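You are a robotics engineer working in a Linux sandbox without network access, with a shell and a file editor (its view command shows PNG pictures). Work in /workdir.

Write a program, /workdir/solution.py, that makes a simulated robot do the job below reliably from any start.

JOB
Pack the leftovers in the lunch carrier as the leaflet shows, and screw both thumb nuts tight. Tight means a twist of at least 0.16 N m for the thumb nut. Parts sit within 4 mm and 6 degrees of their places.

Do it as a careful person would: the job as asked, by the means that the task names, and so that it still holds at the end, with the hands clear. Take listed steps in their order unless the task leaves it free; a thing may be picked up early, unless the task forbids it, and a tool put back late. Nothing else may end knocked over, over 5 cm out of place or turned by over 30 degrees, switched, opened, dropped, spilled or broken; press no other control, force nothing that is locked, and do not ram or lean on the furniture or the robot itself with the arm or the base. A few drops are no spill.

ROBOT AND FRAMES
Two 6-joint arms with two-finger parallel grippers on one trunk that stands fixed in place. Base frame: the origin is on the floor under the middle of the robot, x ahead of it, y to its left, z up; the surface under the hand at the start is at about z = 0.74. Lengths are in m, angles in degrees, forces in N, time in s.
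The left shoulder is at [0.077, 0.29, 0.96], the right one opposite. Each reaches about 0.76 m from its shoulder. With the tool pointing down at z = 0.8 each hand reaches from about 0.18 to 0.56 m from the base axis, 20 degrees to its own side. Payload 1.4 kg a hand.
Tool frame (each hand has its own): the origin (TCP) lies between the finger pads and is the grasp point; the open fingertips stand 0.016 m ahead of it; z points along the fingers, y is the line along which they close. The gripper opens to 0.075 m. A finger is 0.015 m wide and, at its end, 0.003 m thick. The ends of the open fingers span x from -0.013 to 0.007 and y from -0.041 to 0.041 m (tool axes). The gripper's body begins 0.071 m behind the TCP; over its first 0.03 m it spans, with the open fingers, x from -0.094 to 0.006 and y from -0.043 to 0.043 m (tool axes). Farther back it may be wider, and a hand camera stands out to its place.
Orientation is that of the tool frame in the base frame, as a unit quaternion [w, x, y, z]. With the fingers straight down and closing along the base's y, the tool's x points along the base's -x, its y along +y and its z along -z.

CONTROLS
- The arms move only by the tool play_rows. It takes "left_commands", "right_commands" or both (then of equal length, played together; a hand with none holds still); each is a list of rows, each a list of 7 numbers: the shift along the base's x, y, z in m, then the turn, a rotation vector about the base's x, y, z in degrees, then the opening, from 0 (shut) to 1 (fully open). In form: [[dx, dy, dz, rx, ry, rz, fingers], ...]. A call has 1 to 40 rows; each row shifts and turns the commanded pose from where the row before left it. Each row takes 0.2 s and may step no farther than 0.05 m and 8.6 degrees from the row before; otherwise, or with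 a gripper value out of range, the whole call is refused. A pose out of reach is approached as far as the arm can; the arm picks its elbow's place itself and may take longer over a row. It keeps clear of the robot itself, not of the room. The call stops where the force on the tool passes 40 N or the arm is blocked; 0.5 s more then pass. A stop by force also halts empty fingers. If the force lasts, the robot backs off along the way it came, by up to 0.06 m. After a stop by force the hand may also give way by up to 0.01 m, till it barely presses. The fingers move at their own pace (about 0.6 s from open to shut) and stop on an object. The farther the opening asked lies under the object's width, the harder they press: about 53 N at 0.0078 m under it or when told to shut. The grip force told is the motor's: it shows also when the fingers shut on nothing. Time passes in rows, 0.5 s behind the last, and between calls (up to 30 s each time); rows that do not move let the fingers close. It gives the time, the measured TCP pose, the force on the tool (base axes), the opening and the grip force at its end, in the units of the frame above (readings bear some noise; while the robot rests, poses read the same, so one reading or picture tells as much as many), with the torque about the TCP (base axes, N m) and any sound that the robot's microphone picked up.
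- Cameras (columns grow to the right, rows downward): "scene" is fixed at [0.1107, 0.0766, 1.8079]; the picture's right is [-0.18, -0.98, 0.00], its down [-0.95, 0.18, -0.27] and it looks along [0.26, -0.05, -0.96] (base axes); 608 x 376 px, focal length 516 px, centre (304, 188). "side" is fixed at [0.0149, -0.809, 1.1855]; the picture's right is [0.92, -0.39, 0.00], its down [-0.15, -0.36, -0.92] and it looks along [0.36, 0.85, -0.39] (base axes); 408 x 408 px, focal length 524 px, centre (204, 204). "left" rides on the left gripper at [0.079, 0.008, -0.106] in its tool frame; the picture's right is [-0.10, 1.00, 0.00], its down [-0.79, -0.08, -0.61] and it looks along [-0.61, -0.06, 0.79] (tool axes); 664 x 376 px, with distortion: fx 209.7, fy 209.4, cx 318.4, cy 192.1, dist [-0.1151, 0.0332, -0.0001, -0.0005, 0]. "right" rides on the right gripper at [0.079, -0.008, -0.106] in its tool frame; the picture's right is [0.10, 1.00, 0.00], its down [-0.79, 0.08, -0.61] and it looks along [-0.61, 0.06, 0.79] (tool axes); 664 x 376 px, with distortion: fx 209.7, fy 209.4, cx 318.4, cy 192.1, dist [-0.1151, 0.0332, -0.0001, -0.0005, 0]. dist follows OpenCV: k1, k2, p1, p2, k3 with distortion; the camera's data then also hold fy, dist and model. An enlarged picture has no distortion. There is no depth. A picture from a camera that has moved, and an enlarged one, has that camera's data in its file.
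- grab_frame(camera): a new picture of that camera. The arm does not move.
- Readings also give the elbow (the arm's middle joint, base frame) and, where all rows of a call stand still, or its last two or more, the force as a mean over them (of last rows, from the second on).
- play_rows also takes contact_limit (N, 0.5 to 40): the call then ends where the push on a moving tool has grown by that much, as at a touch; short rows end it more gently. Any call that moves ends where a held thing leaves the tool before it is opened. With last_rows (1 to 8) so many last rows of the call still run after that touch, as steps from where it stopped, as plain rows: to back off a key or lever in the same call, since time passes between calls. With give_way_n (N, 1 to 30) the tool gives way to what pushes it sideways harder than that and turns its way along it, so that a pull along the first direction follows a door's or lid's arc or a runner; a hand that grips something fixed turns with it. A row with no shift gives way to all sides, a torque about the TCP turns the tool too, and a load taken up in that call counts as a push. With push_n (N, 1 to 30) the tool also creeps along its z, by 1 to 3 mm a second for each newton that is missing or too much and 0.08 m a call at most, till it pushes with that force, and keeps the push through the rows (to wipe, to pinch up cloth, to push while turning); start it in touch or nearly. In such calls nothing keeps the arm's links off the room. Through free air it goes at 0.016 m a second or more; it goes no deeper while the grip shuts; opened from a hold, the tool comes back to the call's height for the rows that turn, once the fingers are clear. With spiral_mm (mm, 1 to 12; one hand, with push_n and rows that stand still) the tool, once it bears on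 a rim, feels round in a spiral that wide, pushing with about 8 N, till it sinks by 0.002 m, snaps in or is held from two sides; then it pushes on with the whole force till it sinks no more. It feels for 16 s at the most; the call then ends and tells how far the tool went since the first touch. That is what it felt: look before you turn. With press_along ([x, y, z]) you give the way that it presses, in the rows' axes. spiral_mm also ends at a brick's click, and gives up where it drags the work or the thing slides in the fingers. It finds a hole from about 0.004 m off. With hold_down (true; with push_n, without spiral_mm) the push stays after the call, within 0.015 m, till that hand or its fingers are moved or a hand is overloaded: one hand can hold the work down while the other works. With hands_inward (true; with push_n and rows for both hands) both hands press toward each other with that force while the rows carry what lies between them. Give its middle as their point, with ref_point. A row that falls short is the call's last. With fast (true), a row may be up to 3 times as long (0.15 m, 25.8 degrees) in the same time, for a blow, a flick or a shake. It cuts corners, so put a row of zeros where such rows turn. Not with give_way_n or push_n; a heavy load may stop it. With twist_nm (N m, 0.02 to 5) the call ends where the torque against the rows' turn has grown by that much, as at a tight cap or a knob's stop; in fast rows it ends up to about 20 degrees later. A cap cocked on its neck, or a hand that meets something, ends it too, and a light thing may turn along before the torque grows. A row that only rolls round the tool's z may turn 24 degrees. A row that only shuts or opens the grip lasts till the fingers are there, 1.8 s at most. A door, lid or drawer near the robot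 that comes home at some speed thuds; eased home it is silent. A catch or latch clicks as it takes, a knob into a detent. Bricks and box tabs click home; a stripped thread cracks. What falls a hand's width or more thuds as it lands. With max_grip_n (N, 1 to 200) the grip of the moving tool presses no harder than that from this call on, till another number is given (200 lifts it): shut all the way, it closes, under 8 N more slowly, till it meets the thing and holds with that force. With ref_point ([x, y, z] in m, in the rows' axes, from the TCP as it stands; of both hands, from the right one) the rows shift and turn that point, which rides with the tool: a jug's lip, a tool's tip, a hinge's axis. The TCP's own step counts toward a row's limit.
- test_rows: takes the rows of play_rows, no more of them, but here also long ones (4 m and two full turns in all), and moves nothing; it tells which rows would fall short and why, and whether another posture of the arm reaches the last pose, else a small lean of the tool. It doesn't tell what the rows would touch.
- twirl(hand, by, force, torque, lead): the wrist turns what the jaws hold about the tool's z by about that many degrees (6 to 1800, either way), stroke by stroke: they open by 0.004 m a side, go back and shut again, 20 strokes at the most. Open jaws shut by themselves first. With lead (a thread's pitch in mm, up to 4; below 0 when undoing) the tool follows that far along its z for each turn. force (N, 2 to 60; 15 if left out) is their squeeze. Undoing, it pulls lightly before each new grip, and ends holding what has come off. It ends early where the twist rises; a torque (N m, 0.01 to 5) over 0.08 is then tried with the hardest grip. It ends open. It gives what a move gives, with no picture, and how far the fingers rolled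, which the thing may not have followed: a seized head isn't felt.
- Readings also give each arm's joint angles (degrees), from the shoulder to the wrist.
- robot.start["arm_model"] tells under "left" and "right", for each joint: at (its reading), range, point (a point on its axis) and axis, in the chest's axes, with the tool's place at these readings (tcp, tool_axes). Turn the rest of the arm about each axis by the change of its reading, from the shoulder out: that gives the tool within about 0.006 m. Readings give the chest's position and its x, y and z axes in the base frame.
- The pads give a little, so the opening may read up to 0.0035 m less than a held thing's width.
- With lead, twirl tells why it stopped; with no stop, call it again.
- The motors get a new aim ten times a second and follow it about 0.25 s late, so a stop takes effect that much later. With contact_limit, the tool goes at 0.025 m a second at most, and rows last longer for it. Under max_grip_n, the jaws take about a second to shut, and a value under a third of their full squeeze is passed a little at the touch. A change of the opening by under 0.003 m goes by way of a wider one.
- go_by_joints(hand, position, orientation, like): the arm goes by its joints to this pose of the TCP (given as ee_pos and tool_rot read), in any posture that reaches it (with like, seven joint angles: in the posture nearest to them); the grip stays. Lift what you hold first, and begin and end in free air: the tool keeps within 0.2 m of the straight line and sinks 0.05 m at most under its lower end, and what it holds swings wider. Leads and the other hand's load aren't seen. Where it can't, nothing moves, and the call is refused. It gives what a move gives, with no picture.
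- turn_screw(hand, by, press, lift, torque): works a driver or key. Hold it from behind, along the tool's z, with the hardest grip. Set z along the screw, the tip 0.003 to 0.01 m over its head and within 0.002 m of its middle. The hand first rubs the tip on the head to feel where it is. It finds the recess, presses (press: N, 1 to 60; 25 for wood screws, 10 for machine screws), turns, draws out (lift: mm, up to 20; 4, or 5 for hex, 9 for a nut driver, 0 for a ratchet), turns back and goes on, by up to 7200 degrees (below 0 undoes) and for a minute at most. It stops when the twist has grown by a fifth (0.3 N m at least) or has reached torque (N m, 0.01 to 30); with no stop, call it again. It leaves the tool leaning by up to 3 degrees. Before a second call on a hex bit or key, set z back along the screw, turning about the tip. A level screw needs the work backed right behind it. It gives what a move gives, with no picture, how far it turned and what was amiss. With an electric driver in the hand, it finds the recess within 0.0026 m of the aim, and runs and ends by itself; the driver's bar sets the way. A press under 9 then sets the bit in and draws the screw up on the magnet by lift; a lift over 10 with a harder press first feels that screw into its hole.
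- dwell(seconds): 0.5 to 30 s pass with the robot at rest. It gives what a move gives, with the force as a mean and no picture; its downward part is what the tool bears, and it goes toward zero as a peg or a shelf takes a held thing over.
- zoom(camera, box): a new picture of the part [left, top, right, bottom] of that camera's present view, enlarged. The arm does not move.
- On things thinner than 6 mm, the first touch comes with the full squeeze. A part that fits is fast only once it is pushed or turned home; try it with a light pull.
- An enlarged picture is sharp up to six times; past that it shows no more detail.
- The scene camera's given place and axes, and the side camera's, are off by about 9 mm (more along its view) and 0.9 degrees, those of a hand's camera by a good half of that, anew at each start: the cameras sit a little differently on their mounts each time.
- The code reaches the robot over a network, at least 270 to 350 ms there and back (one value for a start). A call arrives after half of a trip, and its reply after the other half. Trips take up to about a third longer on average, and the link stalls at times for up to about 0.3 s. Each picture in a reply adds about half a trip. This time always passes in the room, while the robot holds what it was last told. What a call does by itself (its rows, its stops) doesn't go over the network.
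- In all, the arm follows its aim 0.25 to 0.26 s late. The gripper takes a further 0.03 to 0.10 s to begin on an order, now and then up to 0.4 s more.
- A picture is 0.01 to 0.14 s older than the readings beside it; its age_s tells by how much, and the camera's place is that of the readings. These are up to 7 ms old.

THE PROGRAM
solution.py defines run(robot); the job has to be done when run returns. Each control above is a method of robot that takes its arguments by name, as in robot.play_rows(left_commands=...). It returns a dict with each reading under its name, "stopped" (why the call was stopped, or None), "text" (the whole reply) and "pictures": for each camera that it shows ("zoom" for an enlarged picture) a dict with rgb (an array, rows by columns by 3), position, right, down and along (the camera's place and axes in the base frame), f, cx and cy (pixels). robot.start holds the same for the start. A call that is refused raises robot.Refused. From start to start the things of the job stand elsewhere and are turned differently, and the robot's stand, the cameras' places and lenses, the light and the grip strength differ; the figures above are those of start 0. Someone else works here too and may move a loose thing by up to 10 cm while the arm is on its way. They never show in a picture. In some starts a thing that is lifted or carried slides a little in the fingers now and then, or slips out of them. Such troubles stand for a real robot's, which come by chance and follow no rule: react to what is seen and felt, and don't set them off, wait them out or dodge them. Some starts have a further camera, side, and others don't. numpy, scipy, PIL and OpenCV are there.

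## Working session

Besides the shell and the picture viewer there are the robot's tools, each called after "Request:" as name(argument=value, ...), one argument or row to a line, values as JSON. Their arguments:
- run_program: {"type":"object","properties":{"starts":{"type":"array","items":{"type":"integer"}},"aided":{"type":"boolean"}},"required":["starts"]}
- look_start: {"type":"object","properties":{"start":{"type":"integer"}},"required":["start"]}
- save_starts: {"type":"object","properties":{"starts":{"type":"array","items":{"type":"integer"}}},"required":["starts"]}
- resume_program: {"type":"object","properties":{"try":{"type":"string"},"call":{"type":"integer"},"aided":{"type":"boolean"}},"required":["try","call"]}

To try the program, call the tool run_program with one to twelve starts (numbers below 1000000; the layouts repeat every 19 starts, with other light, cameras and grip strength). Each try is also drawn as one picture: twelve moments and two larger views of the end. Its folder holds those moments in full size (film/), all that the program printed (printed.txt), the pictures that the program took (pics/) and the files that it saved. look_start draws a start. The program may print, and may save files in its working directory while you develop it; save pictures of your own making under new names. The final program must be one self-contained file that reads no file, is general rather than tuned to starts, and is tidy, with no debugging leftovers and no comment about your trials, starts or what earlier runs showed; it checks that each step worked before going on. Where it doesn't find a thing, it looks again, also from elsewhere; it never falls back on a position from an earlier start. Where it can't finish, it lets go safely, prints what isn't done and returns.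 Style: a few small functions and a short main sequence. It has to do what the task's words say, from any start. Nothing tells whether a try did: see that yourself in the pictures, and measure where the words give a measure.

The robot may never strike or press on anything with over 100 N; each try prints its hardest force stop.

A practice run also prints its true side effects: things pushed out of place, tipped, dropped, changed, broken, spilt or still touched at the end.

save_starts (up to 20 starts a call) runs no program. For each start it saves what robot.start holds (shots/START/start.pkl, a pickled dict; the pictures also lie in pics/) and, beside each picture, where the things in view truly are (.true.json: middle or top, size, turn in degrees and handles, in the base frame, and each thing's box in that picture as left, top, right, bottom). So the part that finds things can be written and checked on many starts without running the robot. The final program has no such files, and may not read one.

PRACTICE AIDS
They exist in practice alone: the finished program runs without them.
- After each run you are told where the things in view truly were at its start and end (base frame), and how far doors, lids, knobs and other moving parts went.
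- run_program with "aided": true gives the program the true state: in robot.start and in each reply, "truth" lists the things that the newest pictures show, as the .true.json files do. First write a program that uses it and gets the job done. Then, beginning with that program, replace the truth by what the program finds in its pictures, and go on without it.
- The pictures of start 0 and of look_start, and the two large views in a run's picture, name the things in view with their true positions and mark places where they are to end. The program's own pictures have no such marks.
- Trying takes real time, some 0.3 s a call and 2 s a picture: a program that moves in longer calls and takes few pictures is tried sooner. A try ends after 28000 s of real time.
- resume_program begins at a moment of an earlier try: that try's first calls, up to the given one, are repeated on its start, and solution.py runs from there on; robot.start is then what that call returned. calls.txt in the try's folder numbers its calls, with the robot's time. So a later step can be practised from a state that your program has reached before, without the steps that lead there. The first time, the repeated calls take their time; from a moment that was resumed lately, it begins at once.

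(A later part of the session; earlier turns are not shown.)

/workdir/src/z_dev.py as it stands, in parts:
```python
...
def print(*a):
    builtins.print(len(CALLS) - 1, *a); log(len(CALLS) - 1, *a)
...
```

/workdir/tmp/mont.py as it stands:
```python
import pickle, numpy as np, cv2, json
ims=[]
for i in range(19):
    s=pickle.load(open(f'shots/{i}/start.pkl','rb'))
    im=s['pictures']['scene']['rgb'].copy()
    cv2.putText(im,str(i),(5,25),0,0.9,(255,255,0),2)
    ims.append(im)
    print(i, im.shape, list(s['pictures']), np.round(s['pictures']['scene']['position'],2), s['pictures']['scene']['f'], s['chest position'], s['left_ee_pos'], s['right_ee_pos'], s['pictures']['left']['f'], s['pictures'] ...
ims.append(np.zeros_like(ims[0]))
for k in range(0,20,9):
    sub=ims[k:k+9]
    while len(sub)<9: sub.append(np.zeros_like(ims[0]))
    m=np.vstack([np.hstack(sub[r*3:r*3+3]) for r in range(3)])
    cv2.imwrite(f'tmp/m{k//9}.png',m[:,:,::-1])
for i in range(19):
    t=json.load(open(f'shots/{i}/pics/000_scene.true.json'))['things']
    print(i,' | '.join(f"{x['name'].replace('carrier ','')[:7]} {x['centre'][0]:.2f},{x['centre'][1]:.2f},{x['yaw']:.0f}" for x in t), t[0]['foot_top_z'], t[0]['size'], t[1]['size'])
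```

Request:
run_program(
  starts=[200,201,202,203,204,205,206,207,208,209,210,211],
)

```text
start 200: the program ran to its end; ended at 1542 s after 477 calls; force stops 0; side effects: none; picture: runs/030_start200/film.png
truly, at the start (base frame, m): carrier frame middle [0.46, 0.004, 0.821], turned -89.0 degrees; fried rice tier middle [0.515, 0.378, 0.762], turned 32.0 degrees; chicken tier middle [0.456, 0.208, 0.762], turned -87.0 degrees; broccoli tier middle [0.301, 0.25, 0.762], turned 93.0 degrees; inner lid middle [0.358, -0.155, 0.747], turned -93.0 degrees; inner lid middle [0.364, -0.353, 0.747], turned 2.0 degrees; carrier cover middle [0.482, -0.188, 0.762], turned -86.0 degrees; thumb nut middle [0.366, 0.403, 0.748], turned 49.0 degrees; thumb nut middle [0.302, -0.043, 0.748], turned 14.0 degrees; carrier leaflet middle [0.608, -0.01, 0.888], turned -90.0 degrees
truly, at the end (base frame, m): carrier frame middle [0.458, 0.003, 0.821], turned -103.0 degrees; fried rice tier middle [0.458, 0.004, 0.771], turned -103.0 degrees; chicken tier middle [0.458, 0.003, 0.817], turned -103.0 degrees; broccoli tier middle [0.459, 0.003, 0.862], turned 77.0 degrees; inner lid middle [0.457, 0.004, 0.788], turned -76.0 degrees; inner lid middle [0.459, 0.002, 0.833], turned 64.0 degrees; carrier cover middle [0.458, 0.002, 0.906], turned -103.0 degrees; thumb nut middle [0.444, -0.056, 0.896], turned 99.0 degrees; thumb nut middle [0.471, 0.061, 0.897], turned -18.0 degrees; short log middle [0.404, -0.63, 0.754], turned -3.0 degrees; window log middle [0.334, -0.76, 0.754], turned -92.0 degrees; door log middle [0.394, -0.76, 0.754], turned -87.0 degrees; window log middle [0.459, -0.76, 0.754], turned -88.0 degrees
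Done.

start 201: the program ran to its end; ended at 1614 s after 504 calls; force stops 0; side effects: none; picture: runs/030_start201/film.png
truly, at the start (base frame, m): carrier frame middle [0.526, 0.026, 0.821], turned -89.0 degrees; fried rice tier middle [0.456, 0.392, 0.762], turned 13.0 degrees; chicken tier middle [0.532, 0.215, 0.762], turned -88.0 degrees; broccoli tier middle [0.409, 0.225, 0.762], turned -93.0 degrees; inner lid middle [0.386, -0.066, 0.747], turned -82.0 degrees; inner lid middle [0.402, -0.241, 0.747], turned -84.0 degrees; carrier cover middle [0.529, -0.169, 0.762], turned 96.0 degrees; thumb nut middle [0.432, 0.043, 0.748], turned 62.0 degrees; thumb nut middle [0.412, 0.108, 0.748], turned 5.0 degrees; carrier leaflet middle [0.664, 0.041, 0.888], turned -91.0 degrees
truly, at the end (base frame, m): carrier frame middle [0.491, 0.01, 0.821], turned -100.0 degrees; fried rice tier middle [0.492, 0.01, 0.771], turned -100.0 degrees; chicken tier middle [0.491, 0.01, 0.817], turned -99.0 degrees; broccoli tier middle [0.491, 0.01, 0.862], turned -100.0 degrees; inner lid middle [0.491, 0.01, 0.788], turned -76.0 degrees; inner lid middle [0.49, 0.01, 0.833], turned -65.0 degrees; carrier cover middle [0.491, 0.009, 0.906], turned 81.0 degrees; thumb nut middle [0.482, -0.049, 0.897], turned 46.0 degrees; thumb nut middle [0.501, 0.069, 0.896], turned 45.0 degrees; window log middle [0.384, -0.71, 0.754], turned -92.0 degrees; short log middle [0.454, -0.58, 0.754], turned -3.0 degrees; door log middle [0.444, -0.71, 0.754], turned -87.0 degrees
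Trouble: the red tier is not where it was
Done.

start 202: the program ran to its end; ended at 1551 s after 491 calls; force stops 0; side effects: none; picture: runs/030_start202/film.png
truly, at the start (base frame, m): carrier frame middle [0.464, 0.09, 0.821], turned -90.0 degrees; fried rice tier middle [0.478, 0.448, 0.762], turned 72.0 degrees; chicken tier middle [0.482, 0.265, 0.762], turned -88.0 degrees; broccoli tier middle [0.351, 0.277, 0.762], turned -98.0 degrees; inner lid middle [0.344, -0.087, 0.747], turned -88.0 degrees; inner lid middle [0.372, -0.285, 0.747], turned 105.0 degrees; carrier cover middle [0.472, -0.071, 0.762], turned -90.0 degrees; thumb nut middle [0.302, 0.166, 0.748], turned -65.0 degrees; thumb nut middle [0.604, -0.183, 0.748], turned 156.0 degrees; carrier leaflet middle [0.61, 0.086, 0.888], turned -90.0 degrees
truly, at the end (base frame, m): carrier frame middle [0.397, 0.056, 0.821], turned -102.0 degrees; fried rice tier middle [0.396, 0.056, 0.771], turned -102.0 degrees; chicken tier middle [0.397, 0.055, 0.817], turned -102.0 degrees; broccoli tier middle [0.397, 0.056, 0.862], turned 78.0 degrees; inner lid middle [0.397, 0.055, 0.788], turned -83.0 degrees; inner lid middle [0.397, 0.056, 0.833], turned 138.0 degrees; carrier cover middle [0.397, 0.056, 0.906], turned -102.0 degrees; thumb nut middle [0.385, -0.003, 0.897], turned -60.0 degrees; thumb nut middle [0.409, 0.115, 0.896], turned -81.0 degrees; window log middle [0.334, -0.66, 0.754], turned -92.0 degrees; short log middle [0.404, -0.53, 0.754], turned -3.0 degrees; door log middle [0.394, -0.66, 0.754], turned -87.0 degrees; window log middle [0.459, -0.66, 0.754], turned -88.0 degrees
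Trouble: the red tier slipped
Done.

start 203: the program ran to its end; ended at 1398 s after 433 calls; force stops 0; side effects: none; picture: runs/030_start203/film.png
truly, at the start (base frame, m): carrier frame middle [0.474, 0.007, 0.821], turned -94.0 degrees; fried rice tier middle [0.56, 0.343, 0.762], turned 75.0 degrees; chicken tier middle [0.49, 0.175, 0.762], turned 90.0 degrees; broccoli tier middle [0.337, 0.193, 0.762], turned -105.0 degrees; inner lid middle [0.331, -0.209, 0.747], turned 107.0 degrees; inner lid middle [0.396, -0.355, 0.747], turned -153.0 degrees; carrier cover middle [0.462, -0.182, 0.762], turned -84.0 degrees; thumb nut middle [0.328, 0.072, 0.748], turned 132.0 degrees; thumb nut middle [0.315, -0.015, 0.748], turned 101.0 degrees; carrier leaflet middle [0.608, -0.01, 0.888], turned -90.0 degrees
truly, at the end (base frame, m): carrier frame middle [0.472, 0.01, 0.821], turned -101.0 degrees; fried rice tier middle [0.472, 0.009, 0.771], turned -101.0 degrees; chicken tier middle [0.472, 0.009, 0.817], turned 79.0 degrees; broccoli tier middle [0.472, 0.01, 0.862], turned -101.0 degrees; inner lid middle [0.473, 0.01, 0.788], turned 156.0 degrees; inner lid middle [0.472, 0.008, 0.833], turned -105.0 degrees; carrier cover middle [0.472, 0.009, 0.906], turned -101.0 degrees; thumb nut middle [0.484, 0.068, 0.896], turned -164.0 degrees; thumb nut middle [0.461, -0.049, 0.897], turned 41.0 degrees; short log middle [0.404, -0.63, 0.754], turned -3.0 degrees; window log middle [0.334, -0.76, 0.754], turned -92.0 degrees; door log middle [0.394, -0.76, 0.754], turned -87.0 degrees; window log middle [0.459, -0.76, 0.754], turned -88.0 degrees
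Trouble: the red tier is not where it was
Done.

start 204: the program ran to its end; ended at 1715 s after 511 calls; force stops 0; side effects: none; picture: runs/030_start204/film.png
truly, at the start (base frame, m): carrier frame middle [0.464, -0.01, 0.821], turned -90.0 degrees; fried rice tier middle [0.414, 0.398, 0.762], turned -20.0 degrees; chicken tier middle [0.482, 0.173, 0.762], turned -93.0 degrees; broccoli tier middle [0.341, 0.164, 0.762], turned -94.0 degrees; inner lid middle [0.34, -0.158, 0.747], turned -89.0 degrees; inner lid middle [0.363, -0.28, 0.747], turned -91.0 degrees; carrier cover middle [0.479, -0.187, 0.762], turned -89.0 degrees; thumb nut middle [0.349, -0.013, 0.748], turned 38.0 degrees; thumb nut middle [0.426, 0.282, 0.748], turned 5.0 degrees; carrier leaflet middle [0.608, -0.01, 0.888], turned -90.0 degrees
truly, at the end (base frame, m): carrier frame middle [0.462, -0.011, 0.821], turned -98.0 degrees; fried rice tier middle [0.463, -0.012, 0.771], turned 82.0 degrees; chicken tier middle [0.463, -0.011, 0.817], turned -98.0 degrees; broccoli tier middle [0.461, -0.011, 0.862], turned -99.0 degrees; inner lid middle [0.463, -0.012, 0.788], turned -67.0 degrees; inner lid middle [0.463, -0.012, 0.833], turned -39.0 degrees; carrier cover middle [0.462, -0.012, 0.906], turned -98.0 degrees; thumb nut middle [0.453, -0.07, 0.897], turned 15.0 degrees; thumb nut middle [0.471, 0.048, 0.896], turned 44.0 degrees; short log middle [0.404, -0.63, 0.754], turned -3.0 degrees; window log middle [0.334, -0.76, 0.754], turned -92.0 degrees; door log middle [0.394, -0.76, 0.754], turned -87.0 degrees; window log middle [0.459, -0.76, 0.754], turned -88.0 degrees
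Trouble: the left arm was stopped: stopped in row 7 (left hand): the held thing left the tool; the commanded pose is now the measured one
Trouble: the red tier is not where it was
Done.

start 205: the program ran to its end; ended at 1529 s after 456 calls; force stops 0; side effects: none; picture: runs/030_start205/film.png
truly, at the start (base frame, m): carrier frame middle [0.464, -0.01, 0.821], turned -90.0 degrees; fried rice tier middle [0.366, 0.362, 0.762], turned -59.0 degrees; chicken tier middle [0.482, 0.165, 0.762], turned -88.0 degrees; broccoli tier middle [0.33, 0.162, 0.762], turned 47.0 degrees; inner lid middle [0.332, -0.057, 0.747], turned -158.0 degrees; inner lid middle [0.393, -0.363, 0.747], turned -34.0 degrees; carrier cover middle [0.475, -0.187, 0.762], turned -91.0 degrees; thumb nut middle [0.53, 0.316, 0.748], turned 24.0 degrees; thumb nut middle [0.383, -0.188, 0.748], turned -35.0 degrees; carrier leaflet middle [0.608, -0.01, 0.888], turned -90.0 degrees
truly, at the end (base frame, m): carrier frame middle [0.463, -0.011, 0.821], turned -97.0 degrees; fried rice tier middle [0.463, -0.01, 0.771], turned -97.0 degrees; chicken tier middle [0.463, -0.011, 0.817], turned -97.0 degrees; broccoli tier middle [0.463, -0.01, 0.862], turned -97.0 degrees; inner lid middle [0.463, -0.01, 0.788], turned -135.0 degrees; inner lid middle [0.462, -0.011, 0.833], turned 19.0 degrees; carrier cover middle [0.463, -0.011, 0.906], turned -97.0 degrees; thumb nut middle [0.456, -0.07, 0.896], turned 70.0 degrees; thumb nut middle [0.47, 0.049, 0.897], turned -58.0 degrees; short log middle [0.404, -0.63, 0.754], turned -3.0 degrees; window log middle [0.334, -0.76, 0.754], turned -92.0 degrees; door log middle [0.394, -0.76, 0.754], turned -87.0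 degrees; window log middle [0.459, -0.76, 0.754], turned -88.0 degrees
Done.

start 206: the program ran to its end; ended at 1623 s after 503 calls; force stops 0; side effects: none; picture: runs/030_start206/film.png
truly, at the start (base frame, m): carrier frame middle [0.462, -0.024, 0.821], turned -93.0 degrees; fried rice tier middle [0.329, 0.363, 0.762], turned 152.0 degrees; chicken tier middle [0.481, 0.2, 0.762], turned -92.0 degrees; broccoli tier middle [0.348, 0.144, 0.762], turned -90.0 degrees; inner lid middle [0.304, -0.13, 0.747], turned 53.0 degrees; inner lid middle [0.318, -0.339, 0.747], turned 35.0 degrees; carrier cover middle [0.471, -0.192, 0.762], turned -90.0 degrees; thumb nut middle [0.311, -0.018, 0.748], turned 115.0 degrees; thumb nut middle [0.367, -0.235, 0.748], turned -76.0 degrees; carrier leaflet middle [0.617, 0.007, 0.888], turned -90.0 degrees
truly, at the end (base frame, m): carrier frame middle [0.46, -0.022, 0.821], turned -103.0 degrees; fried rice tier middle [0.46, -0.023, 0.771], turned 77.0 degrees; chicken tier middle [0.46, -0.022, 0.817], turned -103.0 degrees; broccoli tier middle [0.459, -0.023, 0.862], turned -103.0 degrees; inner lid middle [0.46, -0.022, 0.788], turned -65.0 degrees; inner lid middle [0.46, -0.023, 0.833], turned -38.0 degrees; carrier cover middle [0.459, -0.022, 0.906], turned -103.0 degrees; thumb nut middle [0.446, -0.081, 0.897], turned 57.0 degrees; thumb nut middle [0.473, 0.036, 0.896], turned -13.0 degrees; short log middle [0.404, -0.63, 0.754], turned -3.0 degrees; window log middle [0.334, -0.76, 0.754], turned -92.0 degrees; door log middle [0.394, -0.76, 0.754], turned -87.0 degrees; window log middle [0.459, -0.76, 0.754], turned -88.0 degrees
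Done.

start 207: the program ran to its end; ended at 1566 s after 475 calls; force stops 0; side effects: none; picture: runs/030_start207/film.png
truly, at the start (base frame, m): carrier frame middle [0.514, 0.04, 0.821], turned -90.0 degrees; fried rice tier middle [0.506, 0.386, 0.762], turned -170.0 degrees; chicken tier middle [0.532, 0.234, 0.762], turned -93.0 degrees; broccoli tier middle [0.39, 0.201, 0.762], turned -92.0 degrees; inner lid middle [0.4, -0.134, 0.747], turned -15.0 degrees; inner lid middle [0.548, -0.284, 0.747], turned -77.0 degrees; carrier cover middle [0.527, -0.141, 0.762], turned -91.0 degrees; thumb nut middle [0.374, 0.023, 0.748], turned 166.0 degrees; thumb nut middle [0.361, -0.226, 0.748], turned -37.0 degrees; carrier leaflet middle [0.658, 0.04, 0.888], turned -90.0 degrees
truly, at the end (base frame, m): carrier frame middle [0.469, 0.012, 0.821], turned -104.0 degrees; fried rice tier middle [0.47, 0.012, 0.771], turned 76.0 degrees; chicken tier middle [0.47, 0.012, 0.817], turned -104.0 degrees; broccoli tier middle [0.47, 0.012, 0.862], turned -105.0 degrees; inner lid middle [0.471, 0.012, 0.788], turned 1.0 degrees; inner lid middle [0.47, 0.011, 0.833], turned -77.0 degrees; carrier cover middle [0.47, 0.011, 0.906], turned -104.0 degrees; thumb nut middle [0.484, 0.07, 0.897], turned 92.0 degrees; thumb nut middle [0.454, -0.047, 0.896], turned 144.0 degrees; window log middle [0.384, -0.71, 0.754], turned -92.0 degrees; short log middle [0.454, -0.58, 0.754], turned -3.0 degrees; door log middle [0.444, -0.71, 0.754], turned -87.0 degrees
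Done.

start 208: the program ran to its end; ended at 1473 s after 450 calls; force stops 0; side effects: none; picture: runs/030_start208/film.png
truly, at the start (base frame, m): carrier frame middle [0.464, -0.01, 0.821], turned -90.0 degrees; fried rice tier middle [0.488, 0.34, 0.762], turned -72.0 degrees; chicken tier middle [0.479, 0.16, 0.762], turned -94.0 degrees; broccoli tier middle [0.344, 0.176, 0.762], turned -100.0 degrees; inner lid middle [0.343, -0.161, 0.747], turned 168.0 degrees; inner lid middle [0.377, -0.334, 0.747], turned -158.0 degrees; carrier cover middle [0.475, -0.186, 0.762], turned -89.0 degrees; thumb nut middle [0.342, 0.362, 0.748], turned 157.0 degrees; thumb nut middle [0.325, 0.034, 0.748], turned 1.0 degrees; carrier leaflet middle [0.608, -0.01, 0.888], turned -90.0 degrees
truly, at the end (base frame, m): carrier frame middle [0.46, -0.004, 0.821], turned -101.0 degrees; fried rice tier middle [0.46, -0.004, 0.771], turned -101.0 degrees; chicken tier middle [0.46, -0.005, 0.817], turned -101.0 degrees; broccoli tier middle [0.459, -0.004, 0.862], turned -101.0 degrees; inner lid middle [0.46, -0.004, 0.788], turned -173.0 degrees; inner lid middle [0.46, -0.005, 0.833], turned -95.0 degrees; carrier cover middle [0.46, -0.004, 0.906], turned -101.0 degrees; thumb nut middle [0.471, 0.055, 0.896], turned -118.0 degrees; thumb nut middle [0.449, -0.063, 0.897], turned -40.0 degrees; short log middle [0.404, -0.63, 0.754], turned -3.0 degrees; window log middle [0.334, -0.76, 0.754], turned -92.0 degrees; door log middle [0.394, -0.76, 0.754], turned -87.0 degrees; window log middle [0.459, -0.76, 0.754], turned -88.0 degrees
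Trouble: the cover is not where it was
Done.

start 209: the program ran to its end; ended at 1477 s after 441 calls; force stops 0; side effects: none; picture: runs/030_start209/film.png
truly, at the start (base frame, m): carrier frame middle [0.464, -0.01, 0.821], turned -90.0 degrees; fried rice tier middle [0.415, 0.344, 0.762], turned -118.0 degrees; chicken tier middle [0.481, 0.159, 0.762], turned -85.0 degrees; broccoli tier middle [0.354, 0.155, 0.762], turned -96.0 degrees; inner lid middle [0.329, -0.133, 0.747], turned -153.0 degrees; inner lid middle [0.435, -0.341, 0.747], turned -47.0 degrees; carrier cover middle [0.468, -0.17, 0.762], turned -93.0 degrees; thumb nut middle [0.315, 0.007, 0.748], turned -41.0 degrees; thumb nut middle [0.372, 0.045, 0.748], turned -174.0 degrees; carrier leaflet middle [0.613, -0.014, 0.888], turned -89.0 degrees
truly, at the end (base frame, m): carrier frame middle [0.462, -0.007, 0.821], turned -99.0 degrees; fried rice tier middle [0.463, -0.007, 0.771], turned 81.0 degrees; chicken tier middle [0.462, -0.007, 0.817], turned -99.0 degrees; broccoli tier middle [0.462, -0.007, 0.862], turned -99.0 degrees; inner lid middle [0.463, -0.008, 0.788], turned 93.0 degrees; inner lid middle [0.462, -0.008, 0.833], turned -41.0 degrees; carrier cover middle [0.462, -0.008, 0.906], turned -99.0 degrees; thumb nut middle [0.472, 0.052, 0.896], turned 12.0 degrees; thumb nut middle [0.453, -0.066, 0.897], turned -169.0 degrees; short log middle [0.404, -0.63, 0.754], turned -3.0 degrees; window log middle [0.334, -0.76, 0.754], turned -92.0 degrees; door log middle [0.394, -0.76, 0.754], turned -87.0 degrees; window log middle [0.459, -0.76, 0.754], turned -88.0 degrees
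Done.

start 210: the program ran to its end; ended at 1437 s after 435 calls; force stops 0; side effects: none; picture: runs/030_start210/film.png
truly, at the start (base frame, m): carrier frame middle [0.473, -0.009, 0.821], turned -91.0 degrees; fried rice tier middle [0.395, 0.365, 0.762], turned 178.0 degrees; chicken tier middle [0.482, 0.165, 0.762], turned -88.0 degrees; broccoli tier middle [0.35, 0.222, 0.762], turned -80.0 degrees; inner lid middle [0.329, -0.159, 0.747], turned -89.0 degrees; inner lid middle [0.446, -0.327, 0.747], turned -178.0 degrees; carrier cover middle [0.48, -0.184, 0.762], turned -86.0 degrees; thumb nut middle [0.376, 0.073, 0.748], turned 74.0 degrees; thumb nut middle [0.351, 0.001, 0.748], turned -106.0 degrees; carrier leaflet middle [0.613, -0.024, 0.888], turned -91.0 degrees
truly, at the end (base frame, m): carrier frame middle [0.471, -0.01, 0.821], turned -96.0 degrees; fried rice tier middle [0.472, -0.01, 0.771], turned 84.0 degrees; chicken tier middle [0.472, -0.01, 0.817], turned -96.0 degrees; broccoli tier middle [0.472, -0.01, 0.862], turned -96.0 degrees; inner lid middle [0.471, -0.009, 0.788], turned -49.0 degrees; inner lid middle [0.471, -0.01, 0.833], turned -169.0 degrees; carrier cover middle [0.471, -0.011, 0.906], turned -96.0 degrees; thumb nut middle [0.477, 0.049, 0.897], turned -37.0 degrees; thumb nut middle [0.465, -0.07, 0.896], turned -30.0 degrees; short log middle [0.404, -0.63, 0.754], turned -3.0 degrees; window log middle [0.334, -0.76, 0.754], turned -92.0 degrees; door log middle [0.394, -0.76, 0.754], turned -87.0 degrees; window log middle [0.459, -0.76, 0.754], turned -88.0 degrees
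Done.

start 211: the program ran to its end; ended at 826 s after 292 calls; force stops 0; side effects: none; picture: runs/030_start211/film.png
truly, at the start (base frame, m): carrier frame middle [0.47, 0.037, 0.821], turned -89.0 degrees; fried rice tier middle [0.472, 0.434, 0.762], turned -82.0 degrees; chicken tier middle [0.532, 0.215, 0.762], turned -88.0 degrees; broccoli tier middle [0.389, 0.2, 0.762], turned -95.0 degrees; inner lid middle [0.392, -0.122, 0.747], turned 82.0 degrees; inner lid middle [0.387, -0.33, 0.747], turned -57.0 degrees; carrier cover middle [0.515, -0.127, 0.762], turned -94.0 degrees; thumb nut middle [0.562, 0.354, 0.748], turned 74.0 degrees; thumb nut middle [0.377, 0.361, 0.748], turned 114.0 degrees; carrier leaflet middle [0.664, 0.06, 0.888], turned -89.0 degrees
truly, at the end (base frame, m): carrier frame middle [0.47, 0.037, 0.821], turned -89.0 degrees; fried rice tier middle [0.471, 0.037, 0.772], turned 91.0 degrees; chicken tier middle [0.471, 0.036, 0.817], turned -89.0 degrees; broccoli tier middle [0.47, 0.038, 0.863], turned -90.0 degrees; inner lid middle [0.471, 0.037, 0.788], turned 113.0 degrees; inner lid middle [0.47, 0.036, 0.834], turned 4.0 degrees; carrier cover middle [0.471, 0.038, 0.906], turned -90.0 degrees; thumb nut middle [0.471, -0.023, 0.903], turned 30.0 degrees; thumb nut middle [0.361, 0.333, 0.752], turned 159.0 degrees; window log middle [0.384, -0.71, 0.754], turned -92.0 degrees; short log middle [0.454, -0.58, 0.754], turned -3.0 degrees; door log middle [0.444, -0.71, 0.754], turned -87.0 degrees
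Trouble: the left arm was stopped: stopped in row 6 (left hand): the held thing left the tool; the commanded pose is now the measured one
Trouble: no hand can take the nut to the frame
Trouble: the nut is not where it was
Trouble: the nut is not where it was
Trouble: no hand can take the nut to the frame
Trouble: the nut is not where it was
Trouble: no hand can take the nut to the frame
Not done: putting on a nut, running nut 1 down, tightening nut 2, tightening nut 1, tightening nut 2
```

```bash
cd /workdir; ls runs/030_start211 | head; ls runs/030_start211/pics | tail -60 | grep png | tr '\n' ' '; sed -n 225,292p runs/030_start211/calls.txt | tr '\n' ';'; cmp solution.py <(cd src; cat a_geo.py b_see.py c_arm.py d_find.py e_plan.py f_job.py g_main.py) && echo same
```

```text
calls.txt
film
film.png
pics
printed.txt
solution.py
279_left.png 281_zoom.png 282_zoom.png 283_zoom.png 285_left.png 288_left.png 290_left.png 294_zoom.png 297_zoom.png 299_zoom.png 300_zoom.png 303_zoom.png 306_zoom.png 307_zoom.png 308_zoom.png 310_left.png 313_left.png 315_left.png 317_zoom.png 318_zoom.png 319_zoom.png 321_left.png 326_zoom.png 329_zoom.png 330_zoom.png 331_zoom.png 333_left.png 335_left.png 337_left.png 339_left.png 225 602.7 s zoom;226 603.3 s zoom;227 604.0 s zoom;228 611.8 s play_rows;229 612.2 s grab_frame;230 617.7 s play_rows;231 618.0 s grab_frame;232 625.2 s play_rows;233 625.6 s grab_frame;234 630.5 s play_rows;235 631.0 s grab_frame;236 637.4 s play_rows;237 644.2 s zoom;238 644.8 s zoom;239 645.4 s zoom;240 653.6 s play_rows;241 654.0 s grab_frame;242 659.5 s play_rows;243 659.9 s grab_frame;244 667.1 s play_rows;245 667.5 s grab_frame;246 672.4 s play_rows;247 682.3 s play_rows;248 686.7 s play_rows;249 687.1 s zoom;250 689.6 s play_rows;251 693.9 s play_rows;252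 694.3 s zoom;253 694.9 s zoom;254 695.5 s zoom;255 708.4 s play_rows;256 712.9 s play_rows;257 713.3 s zoom;258 715.8 s play_rows;259 719.8 s play_rows;260 720.2 s zoom;261 720.7 s zoom;262 721.3 s zoom;263 729.1 s play_rows;264 729.7 s grab_frame;265 735.3 s play_rows;266 735.7 s grab_frame;267 742.7 s play_rows;268 743.1 s grab_frame;269 748.1 s play_rows;270 754.2 s zoom;271 754.8 s zoom;272 755.4 s zoom;273 763.2 s play_rows;274 763.6 s grab_frame;275 769.3 s play_rows;276 778.7 s play_rows;277 783.0 s play_rows;278 783.3 s zoom;279 785.8 s play_rows;280 790.2 s play_rows;281 790.6 s zoom;282 791.2 s zoom;283 791.8 s zoom;284 799.6 s play_rows;285 800.0 s grab_frame;286 805.5 s play_rows;287 806.0 s grab_frame;288 813.2 s play_rows;289 813.6 s grab_frame;290 818.7 s play_rows;291 819.1 s grab_frame;292 825.5 s play_rows;same
```

View /workdir/runs/030_start211/film.png

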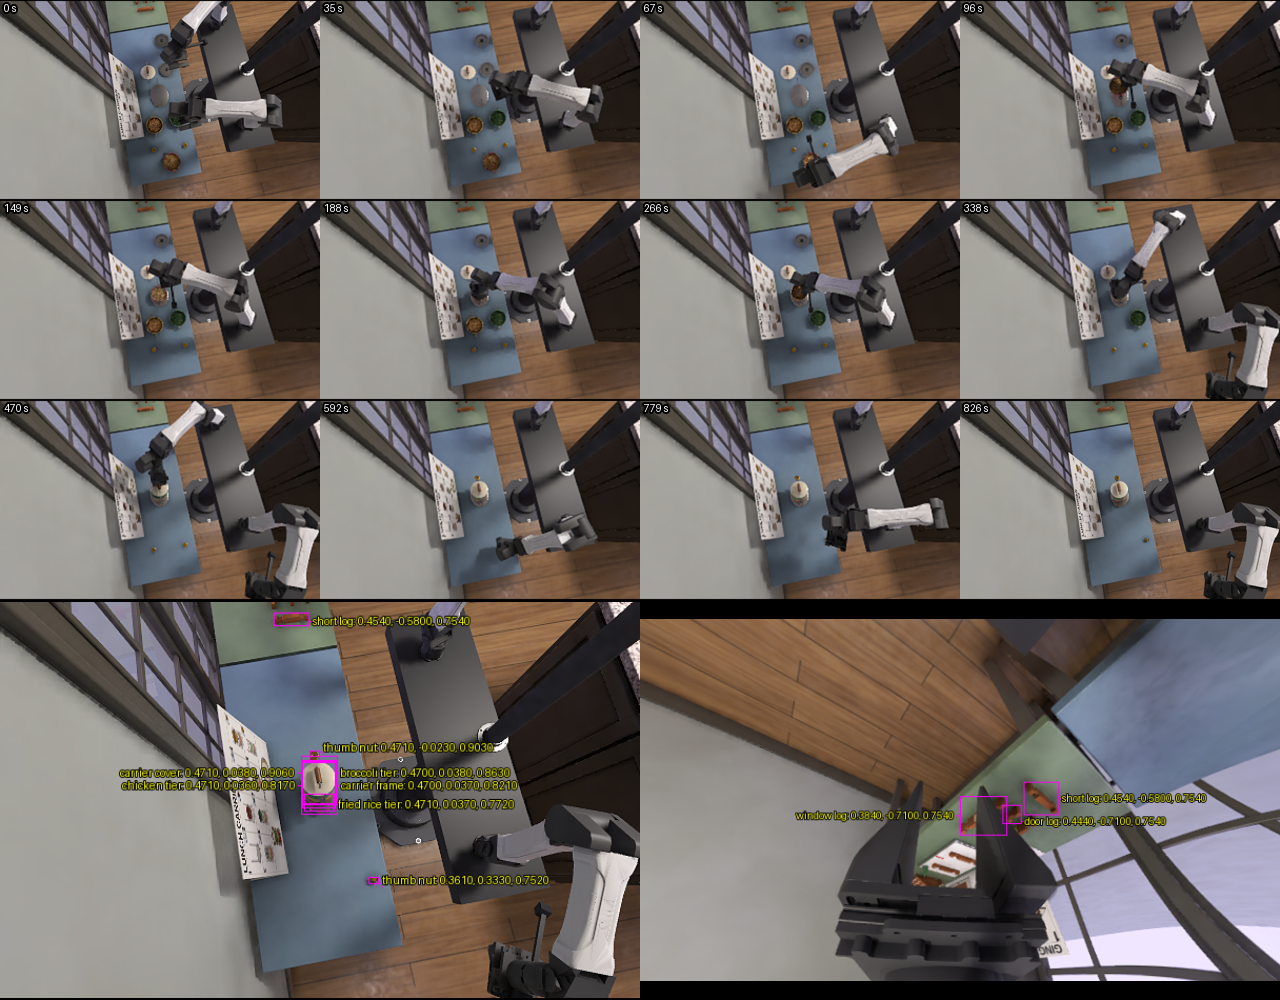

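```bash
cd /workdir; cat dev/mont.py; ls runs/030_start211/pics | grep png | tail -60 | head -30 | tr '\n' ' '; python3 - <<'E'
from PIL import Image
fs=['294_zoom','303_zoom','326_zoom','283_zoom','285_left','290_left']
ims=[Image.open(f'/workdir/runs/030_start211/pics/{f}.png').convert('RGB') for f in fs]
print([i.size for i in ims])
W,H=600,340
o=Image.new('RGB',(W*2,H*3))
for k,i in enumerate(ims): o.paste(i.resize((W,H)),((k%2)*W,(k//2)*H))
o.save('/workdir/tmp/a.png')
E
```

```text
import sys,cv2,numpy as np
def mont(files,cols,out,scale=1.0):
    ims=[cv2.imread(f) if isinstance(f,str) else f for f in files]
    H=max(i.shape[0] for i in ims);W=max(i.shape[1] for i in ims)
    ims=[cv2.copyMakeBorder(i,0,H-i.shape[0],0,W-i.shape[1],0) for i in ims]
    while len(ims)%cols: ims.append(np.zeros_like(ims[0]))
    m=np.vstack([np.hstack(ims[i:i+cols]) for i in range(0,len(ims),cols)])
    if scale!=1: m=cv2.resize(m,None,fx=scale,fy=scale,interpolation=cv2.INTER_CUBIC if scale>1 else cv2.INTER_AREA)
    cv2.imwrite(out,m)
if __name__=='__main__':
    mont(sys.argv[3:],int(sys.argv[1]),'/workdir/tmp/a.png',float(sys.argv[2]))
181_zoom.png 186_zoom.png 188_zoom.png 190_zoom.png 192_zoom.png 197_zoom.png 203_zoom.png 205_zoom.png 209_zoom.png 215_zoom.png 218_zoom.png 220_zoom.png 224_zoom.png 230_zoom.png 232_zoom.png 236_zoom.png 241_zoom.png 243_zoom.png 246_zoom.png 248_zoom.png 253_zoom.png 256_zoom.png 258_zoom.png 262_zoom.png 268_zoom.png 269_zoom.png 270_zoom.png 272_left.png 274_left.png 277_left.png [(664, 377), (664, 377), (664, 377), (608, 376), (664, 376), (664, 376)]
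```

View /workdir/tmp/a.png

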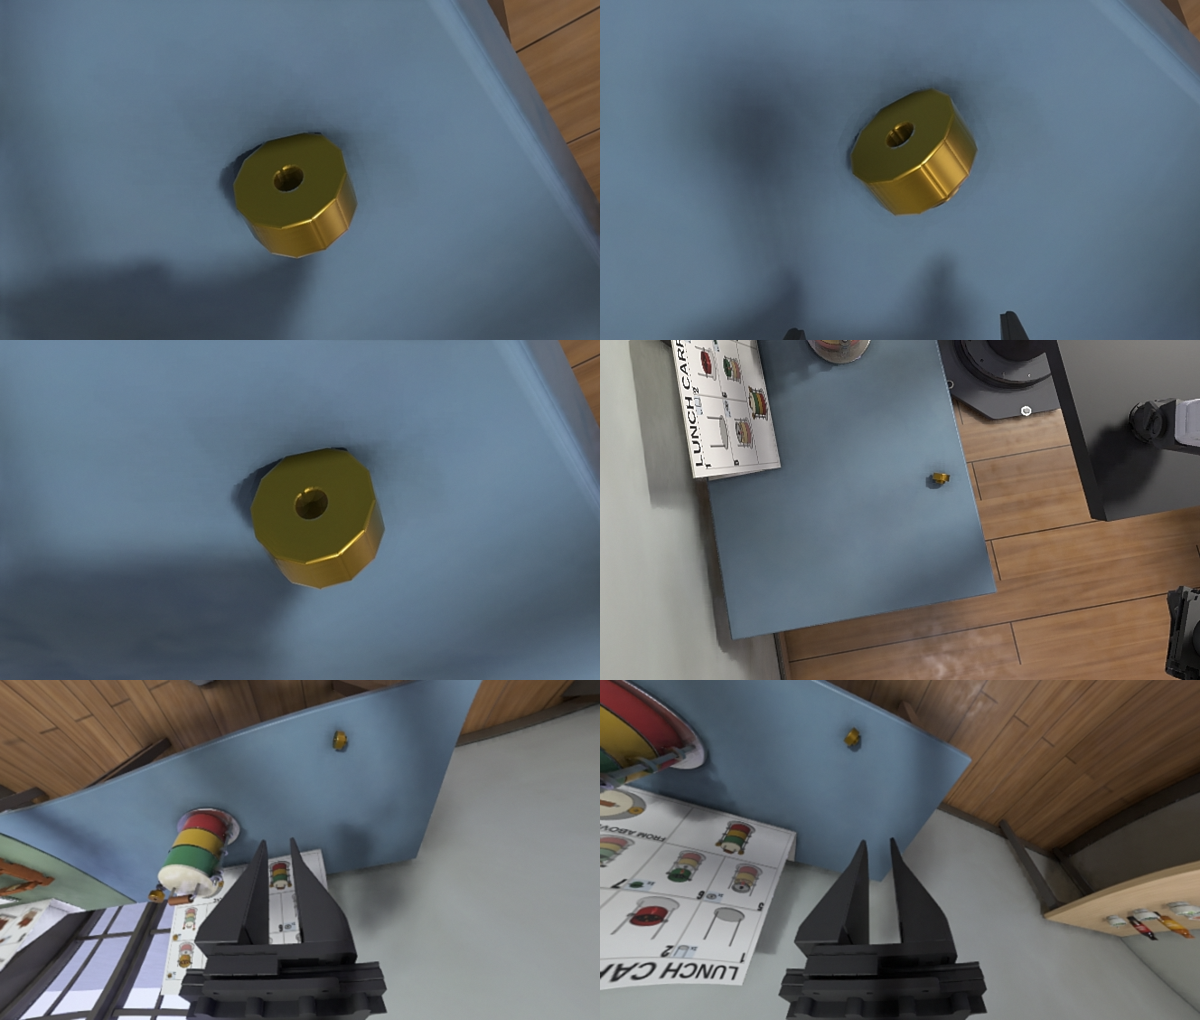

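```bash
cd /workdir/runs; ls | sed 's/_start.*//' | uniq -c | tr '\n' ';'; echo; for d in 0[12]*; do [ -f $d/notes.txt ] || continue; awk -v d=$d '/^## /{step=$3" "$4" "$5} /^pack /{p=$2" "$3} /Trouble:.*(slipped|held thing left)/{print d, $1, "| step:", step, "| held:", p}' $d/notes.txt; done; grep -l -E 'slipped|held thing' 030*/printed.txt
```

```text
      1 002;      1 003;      3 004;      1 005;      1 006;      2 007;      8 008;      1 009;      2 010;      3 011;      6 012;      1 013;      1 014;      8 015;      1 016;      1 017;      1 018;     10 019;      1 020;      1 021;      1 022;     10 023;     12 024;     12 025;      1 026;      1 027;     12 028;     12 029;     12 030;
015_start3 30 | step: packing the red | held: 
015_start3 115 | step: packing the lid | held: lid right
015_start9 292 | step: putting on a | held: nut right
019_start16 28 | step: packing the red | held: 
023_start20 454 | step: tightening   | held: nut left
023_start22 65 | step: packing the red | held: red tier
023_start28 96 | step: packing the lid | held: lid left
023_start29 175 | step: packing the cover | held: cover right
023_start36 143 | step: packing the lid | held: lid right
024_start44 120 | step: pack yellow tier | held: yellow tier
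024_start50 167 | step: pack green tier | held: green tier
025_start66 66 | step: pack red tier | held: red tier
025_start68 148 | step: pack yellow tier | held: yellow tier
028_start85 469 | step: g 1  | held: nut left
028_start87 40 | step: pack red tier | held: frame left
028_start87 248 | step: pack green tier | held: green tier
028_start90 353 | step: g 1  | held: nut left
028_start90 373 | step: g 1  | held: nut left
028_start90 394 | step: g 1  | held: nut left
028_start92 165 | step: pack green tier | held: green tier
029_start102 196 | step: pack cover  | held: cover right
029_start106 194 | step: pack green tier | held: green tier
030_start202/printed.txt
030_start204/printed.txt
030_start211/printed.txt
```

```bash
cd /workdir; cat src/x9.py src/z_resume.py; cat dev/plan.py; cat dev/ov.py
```

```text
def resumed_at(robot, run, call):
    L = pickle.load(open(f'/workdir/runs/{run}/log.pkl', 'rb'))
    now = robot.start; robot.start = L['calls'][0][2]; w = Job(robot); robot.start = now
    CALLS[0] = L['calls'][0]
    put_state(w, [o for o in L['obs'] if o['call'] <= call][-1]['state'])
    for a in w.arms:
        a.read(now); a.command = a.links.q; a.load = None; a.opening = 0.018
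    return w

def _run(robot):
    job = resumed_at(robot, '025_start68', 151 if robot.start['time_s'] < 500 else 331)
    job.fallen = [job.bodies[1]]
    job.attempt(job.survey)
    for b in job.bodies: log(b, np.round(b.pose()[:3, 3], 3), round(tilt_of(b.pose()) / DEG))
    for kind, height in STACK[2:5]:
        job.attempt(job.pack, kind, pose([0, 0, height]))

def resumed(robot, run, call):
    """dev: rebuilds the job as it was at a checkpoint of an earlier try"""
    L = pickle.load(open(f'/workdir/runs/{run}/log.pkl', 'rb'))
    now = robot.start; robot.start = L['calls'][0][2]; w = Job(robot); robot.start = now
    CALLS[0] = L['calls'][0]
    put_state(w, L['points'][call])
    return w
def short(r, hand):
    keys = [k for k in r if k not in ('text', 'truth', 'pictures', 'time_s', 'stopped') and not k.startswith(('left', 'right', 'chest'))]
    return ' '.join('%s=%s' % (k, r[k]) for k in keys)
from lib import *
exec(load_src(*SRC))
# planning-only dry run over the layouts; MOVE=1 jitters the yaws and moves one thing
rng=np.random.default_rng(int(os.environ.get('SEED',0)))
def one(s):
    st=pickle.load(open(f'/workdir/shots/{s}/start.pkl','rb'))
    class R: start=st
    w=Job(R); t={}
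    for f in glob.glob(f'/workdir/shots/{s}/pics/*.true.json'):
        d=json.load(open(f)); d=d if isinstance(d,list) else d.get('things',d)
        for x in d: t[(x['name'],tuple(x['centre']))]=x
    t=list(t.values())
    for b in w.bodies:
        x=next(x for x in t if x['name']==NAME[b.kind.name]); t.remove(x)
        b.attach(None,pose([*x['centre'][:2],TABLE],[0,0,x['yaw']*DEG]),ON_TABLE)
    pts=np.vstack([extent(b) for b in w.bodies])[:,:2]; w.leaflet=np.array([*next(x for x in t if 'leaf' in x['name'])['centre'][:2],TABLE])-[.0575,0,0]; w.table=pts.min(0),pts.max(0)
    out=['%2d c%d'%(s,comfort(w.arms,w.frame.pose())/DEG)]
    if os.environ.get('MOVE'):
        b=w.bodies[rng.integers(9)]
        for _ in range(200):
            a=rng.uniform(0,7); T=pose(rng.uniform(.04,.1)*np.array([np.cos(a),np.sin(a),0]))@b.pose()@spin(rng.normal()*8*DEG)
            if gap(b.kind,T,[o for o in w.bodies if o is not b])>.005 and (T[:2,3]>w.table[0]+b.solids[0].radius[0]-.02).all() and w.room(T[None,:3,3])>b.solids[0].radius[0]: b.local=T; out.append('MOVED %s %s'%(b,np.round(T[:2,3],2))); break
    if os.environ.get('PUT'): i,x,y=map(float,os.environ['PUT'].split()); w.bodies[int(i)].local[:2,3]=x,y
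    lean=lambda g:round(np.degrees(np.arccos(-g[2,2])))
    def shift(body,places):
        ways=ways_to_take(w.arms,body)
        for place in itertools.islice(places,25):
            if plan:=choose(ways,body,place,0.05):
                out.append('[%s>%.2f,%.2f %s%d]'%(str(body)[:3],*place[:2,3],plan[0].hand[0],lean(plan[1]))); body.local=place@plan[2]; return True
        out.append('(no room)'); return False
    w.shift=shift
    try:
        w.fetch_frame()
        for kind,seat in [(k,pose([0,0,z])) for k,z in [(RED, 0.0095), (LID, 0.0415), (YELLOW, 0.055), (LID, 0.087), (GREEN, 0.1005), (COVER, 0.1443)]]+[(NUT,pose([x,0,.155])) for x in(-.06,.06)]:
            b=w.next_part(kind,seat); plan=w.plan(b,seat)
            if not plan: raise Trouble('no plan '+str(b))
            arm,g,turn=plan; out.append('%s:%s%d/%d,%d'%(str(b)[:1],arm.hand[0],lean(g),10*ease(arm,b,b.pose(),g),10*ease(arm,b,w.frame.pose()@seat@turn,g)))
            b.attach(w.frame,seat,ON_TABLE); w.packed.append(b)
        for n in w.packed[-2:]:
            arm,gs=choose_stroke(w.arms,n); T=n.pose()@gs[0]
            out.append('S:%s%d h%d/%.1f'%(arm.hand[0],lean(gs[0]),np.arctan2(-T[0,1],T[1,1])/DEG,min(ease(arm,n,n.pose(),g) for g in gs)))
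    except Trouble as e: out.append('!! %s'%e)
    return ' '.join(out)
if __name__=='__main__':
    for s in map(int,sys.argv[1:]): t0=time.time(); builtins.print(one(s),'%ds'%(time.time()-t0),flush=True)
from lib import *
import cv2,numpy as np
# usage: ov.py run cols scale call...
L=load(sys.argv[1]); cols=int(sys.argv[2]); k=float(sys.argv[3]); ims=[]
for c in map(int,sys.argv[4:]):
    c=max(i for i,_ in pics(L) if i<=c)
    p=list(L['calls'][c][2]['pictures'].values())[0]; O=[o for o in L['obs'] if o['call']==c]
    im=p['rgb'][:,:,::-1].copy()
    if O:
        cl=np.unpackbits(O[-1]['clear'])[:im.shape[0]*im.shape[1]].reshape(im.shape[:2]); im[cl==0]=(im[cl==0]*[1,1,1]+[25,0,0]).clip(0,255)
    im=cv2.resize(im,None,fx=k,fy=k,interpolation=cv2.INTER_CUBIC)
    for o in O:
        if 'b' in os.environ.get('SHOW',''):
            for u in o['before'][::2]: cv2.circle(im,tuple(np.round(((u+.5)*k-.5)*16).astype(int)),10,(0,255,255),-1,cv2.LINE_AA,4)
        for u in o['after']: cv2.circle(im,tuple(np.round(((u+.5)*k-.5)*16).astype(int)),12,(255,0,255),-1,cv2.LINE_AA,4)
    cv2.putText(im,'%d '%c+' '.join('%s %.2f'%((o['kinds'][0] or 'fing')[:3],o['match']) for o in O),(4,16),0,.55,(255,255,255),1,cv2.LINE_AA); ims.append(im)
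mont(ims,cols,'/workdir/tmp/a.png')
```

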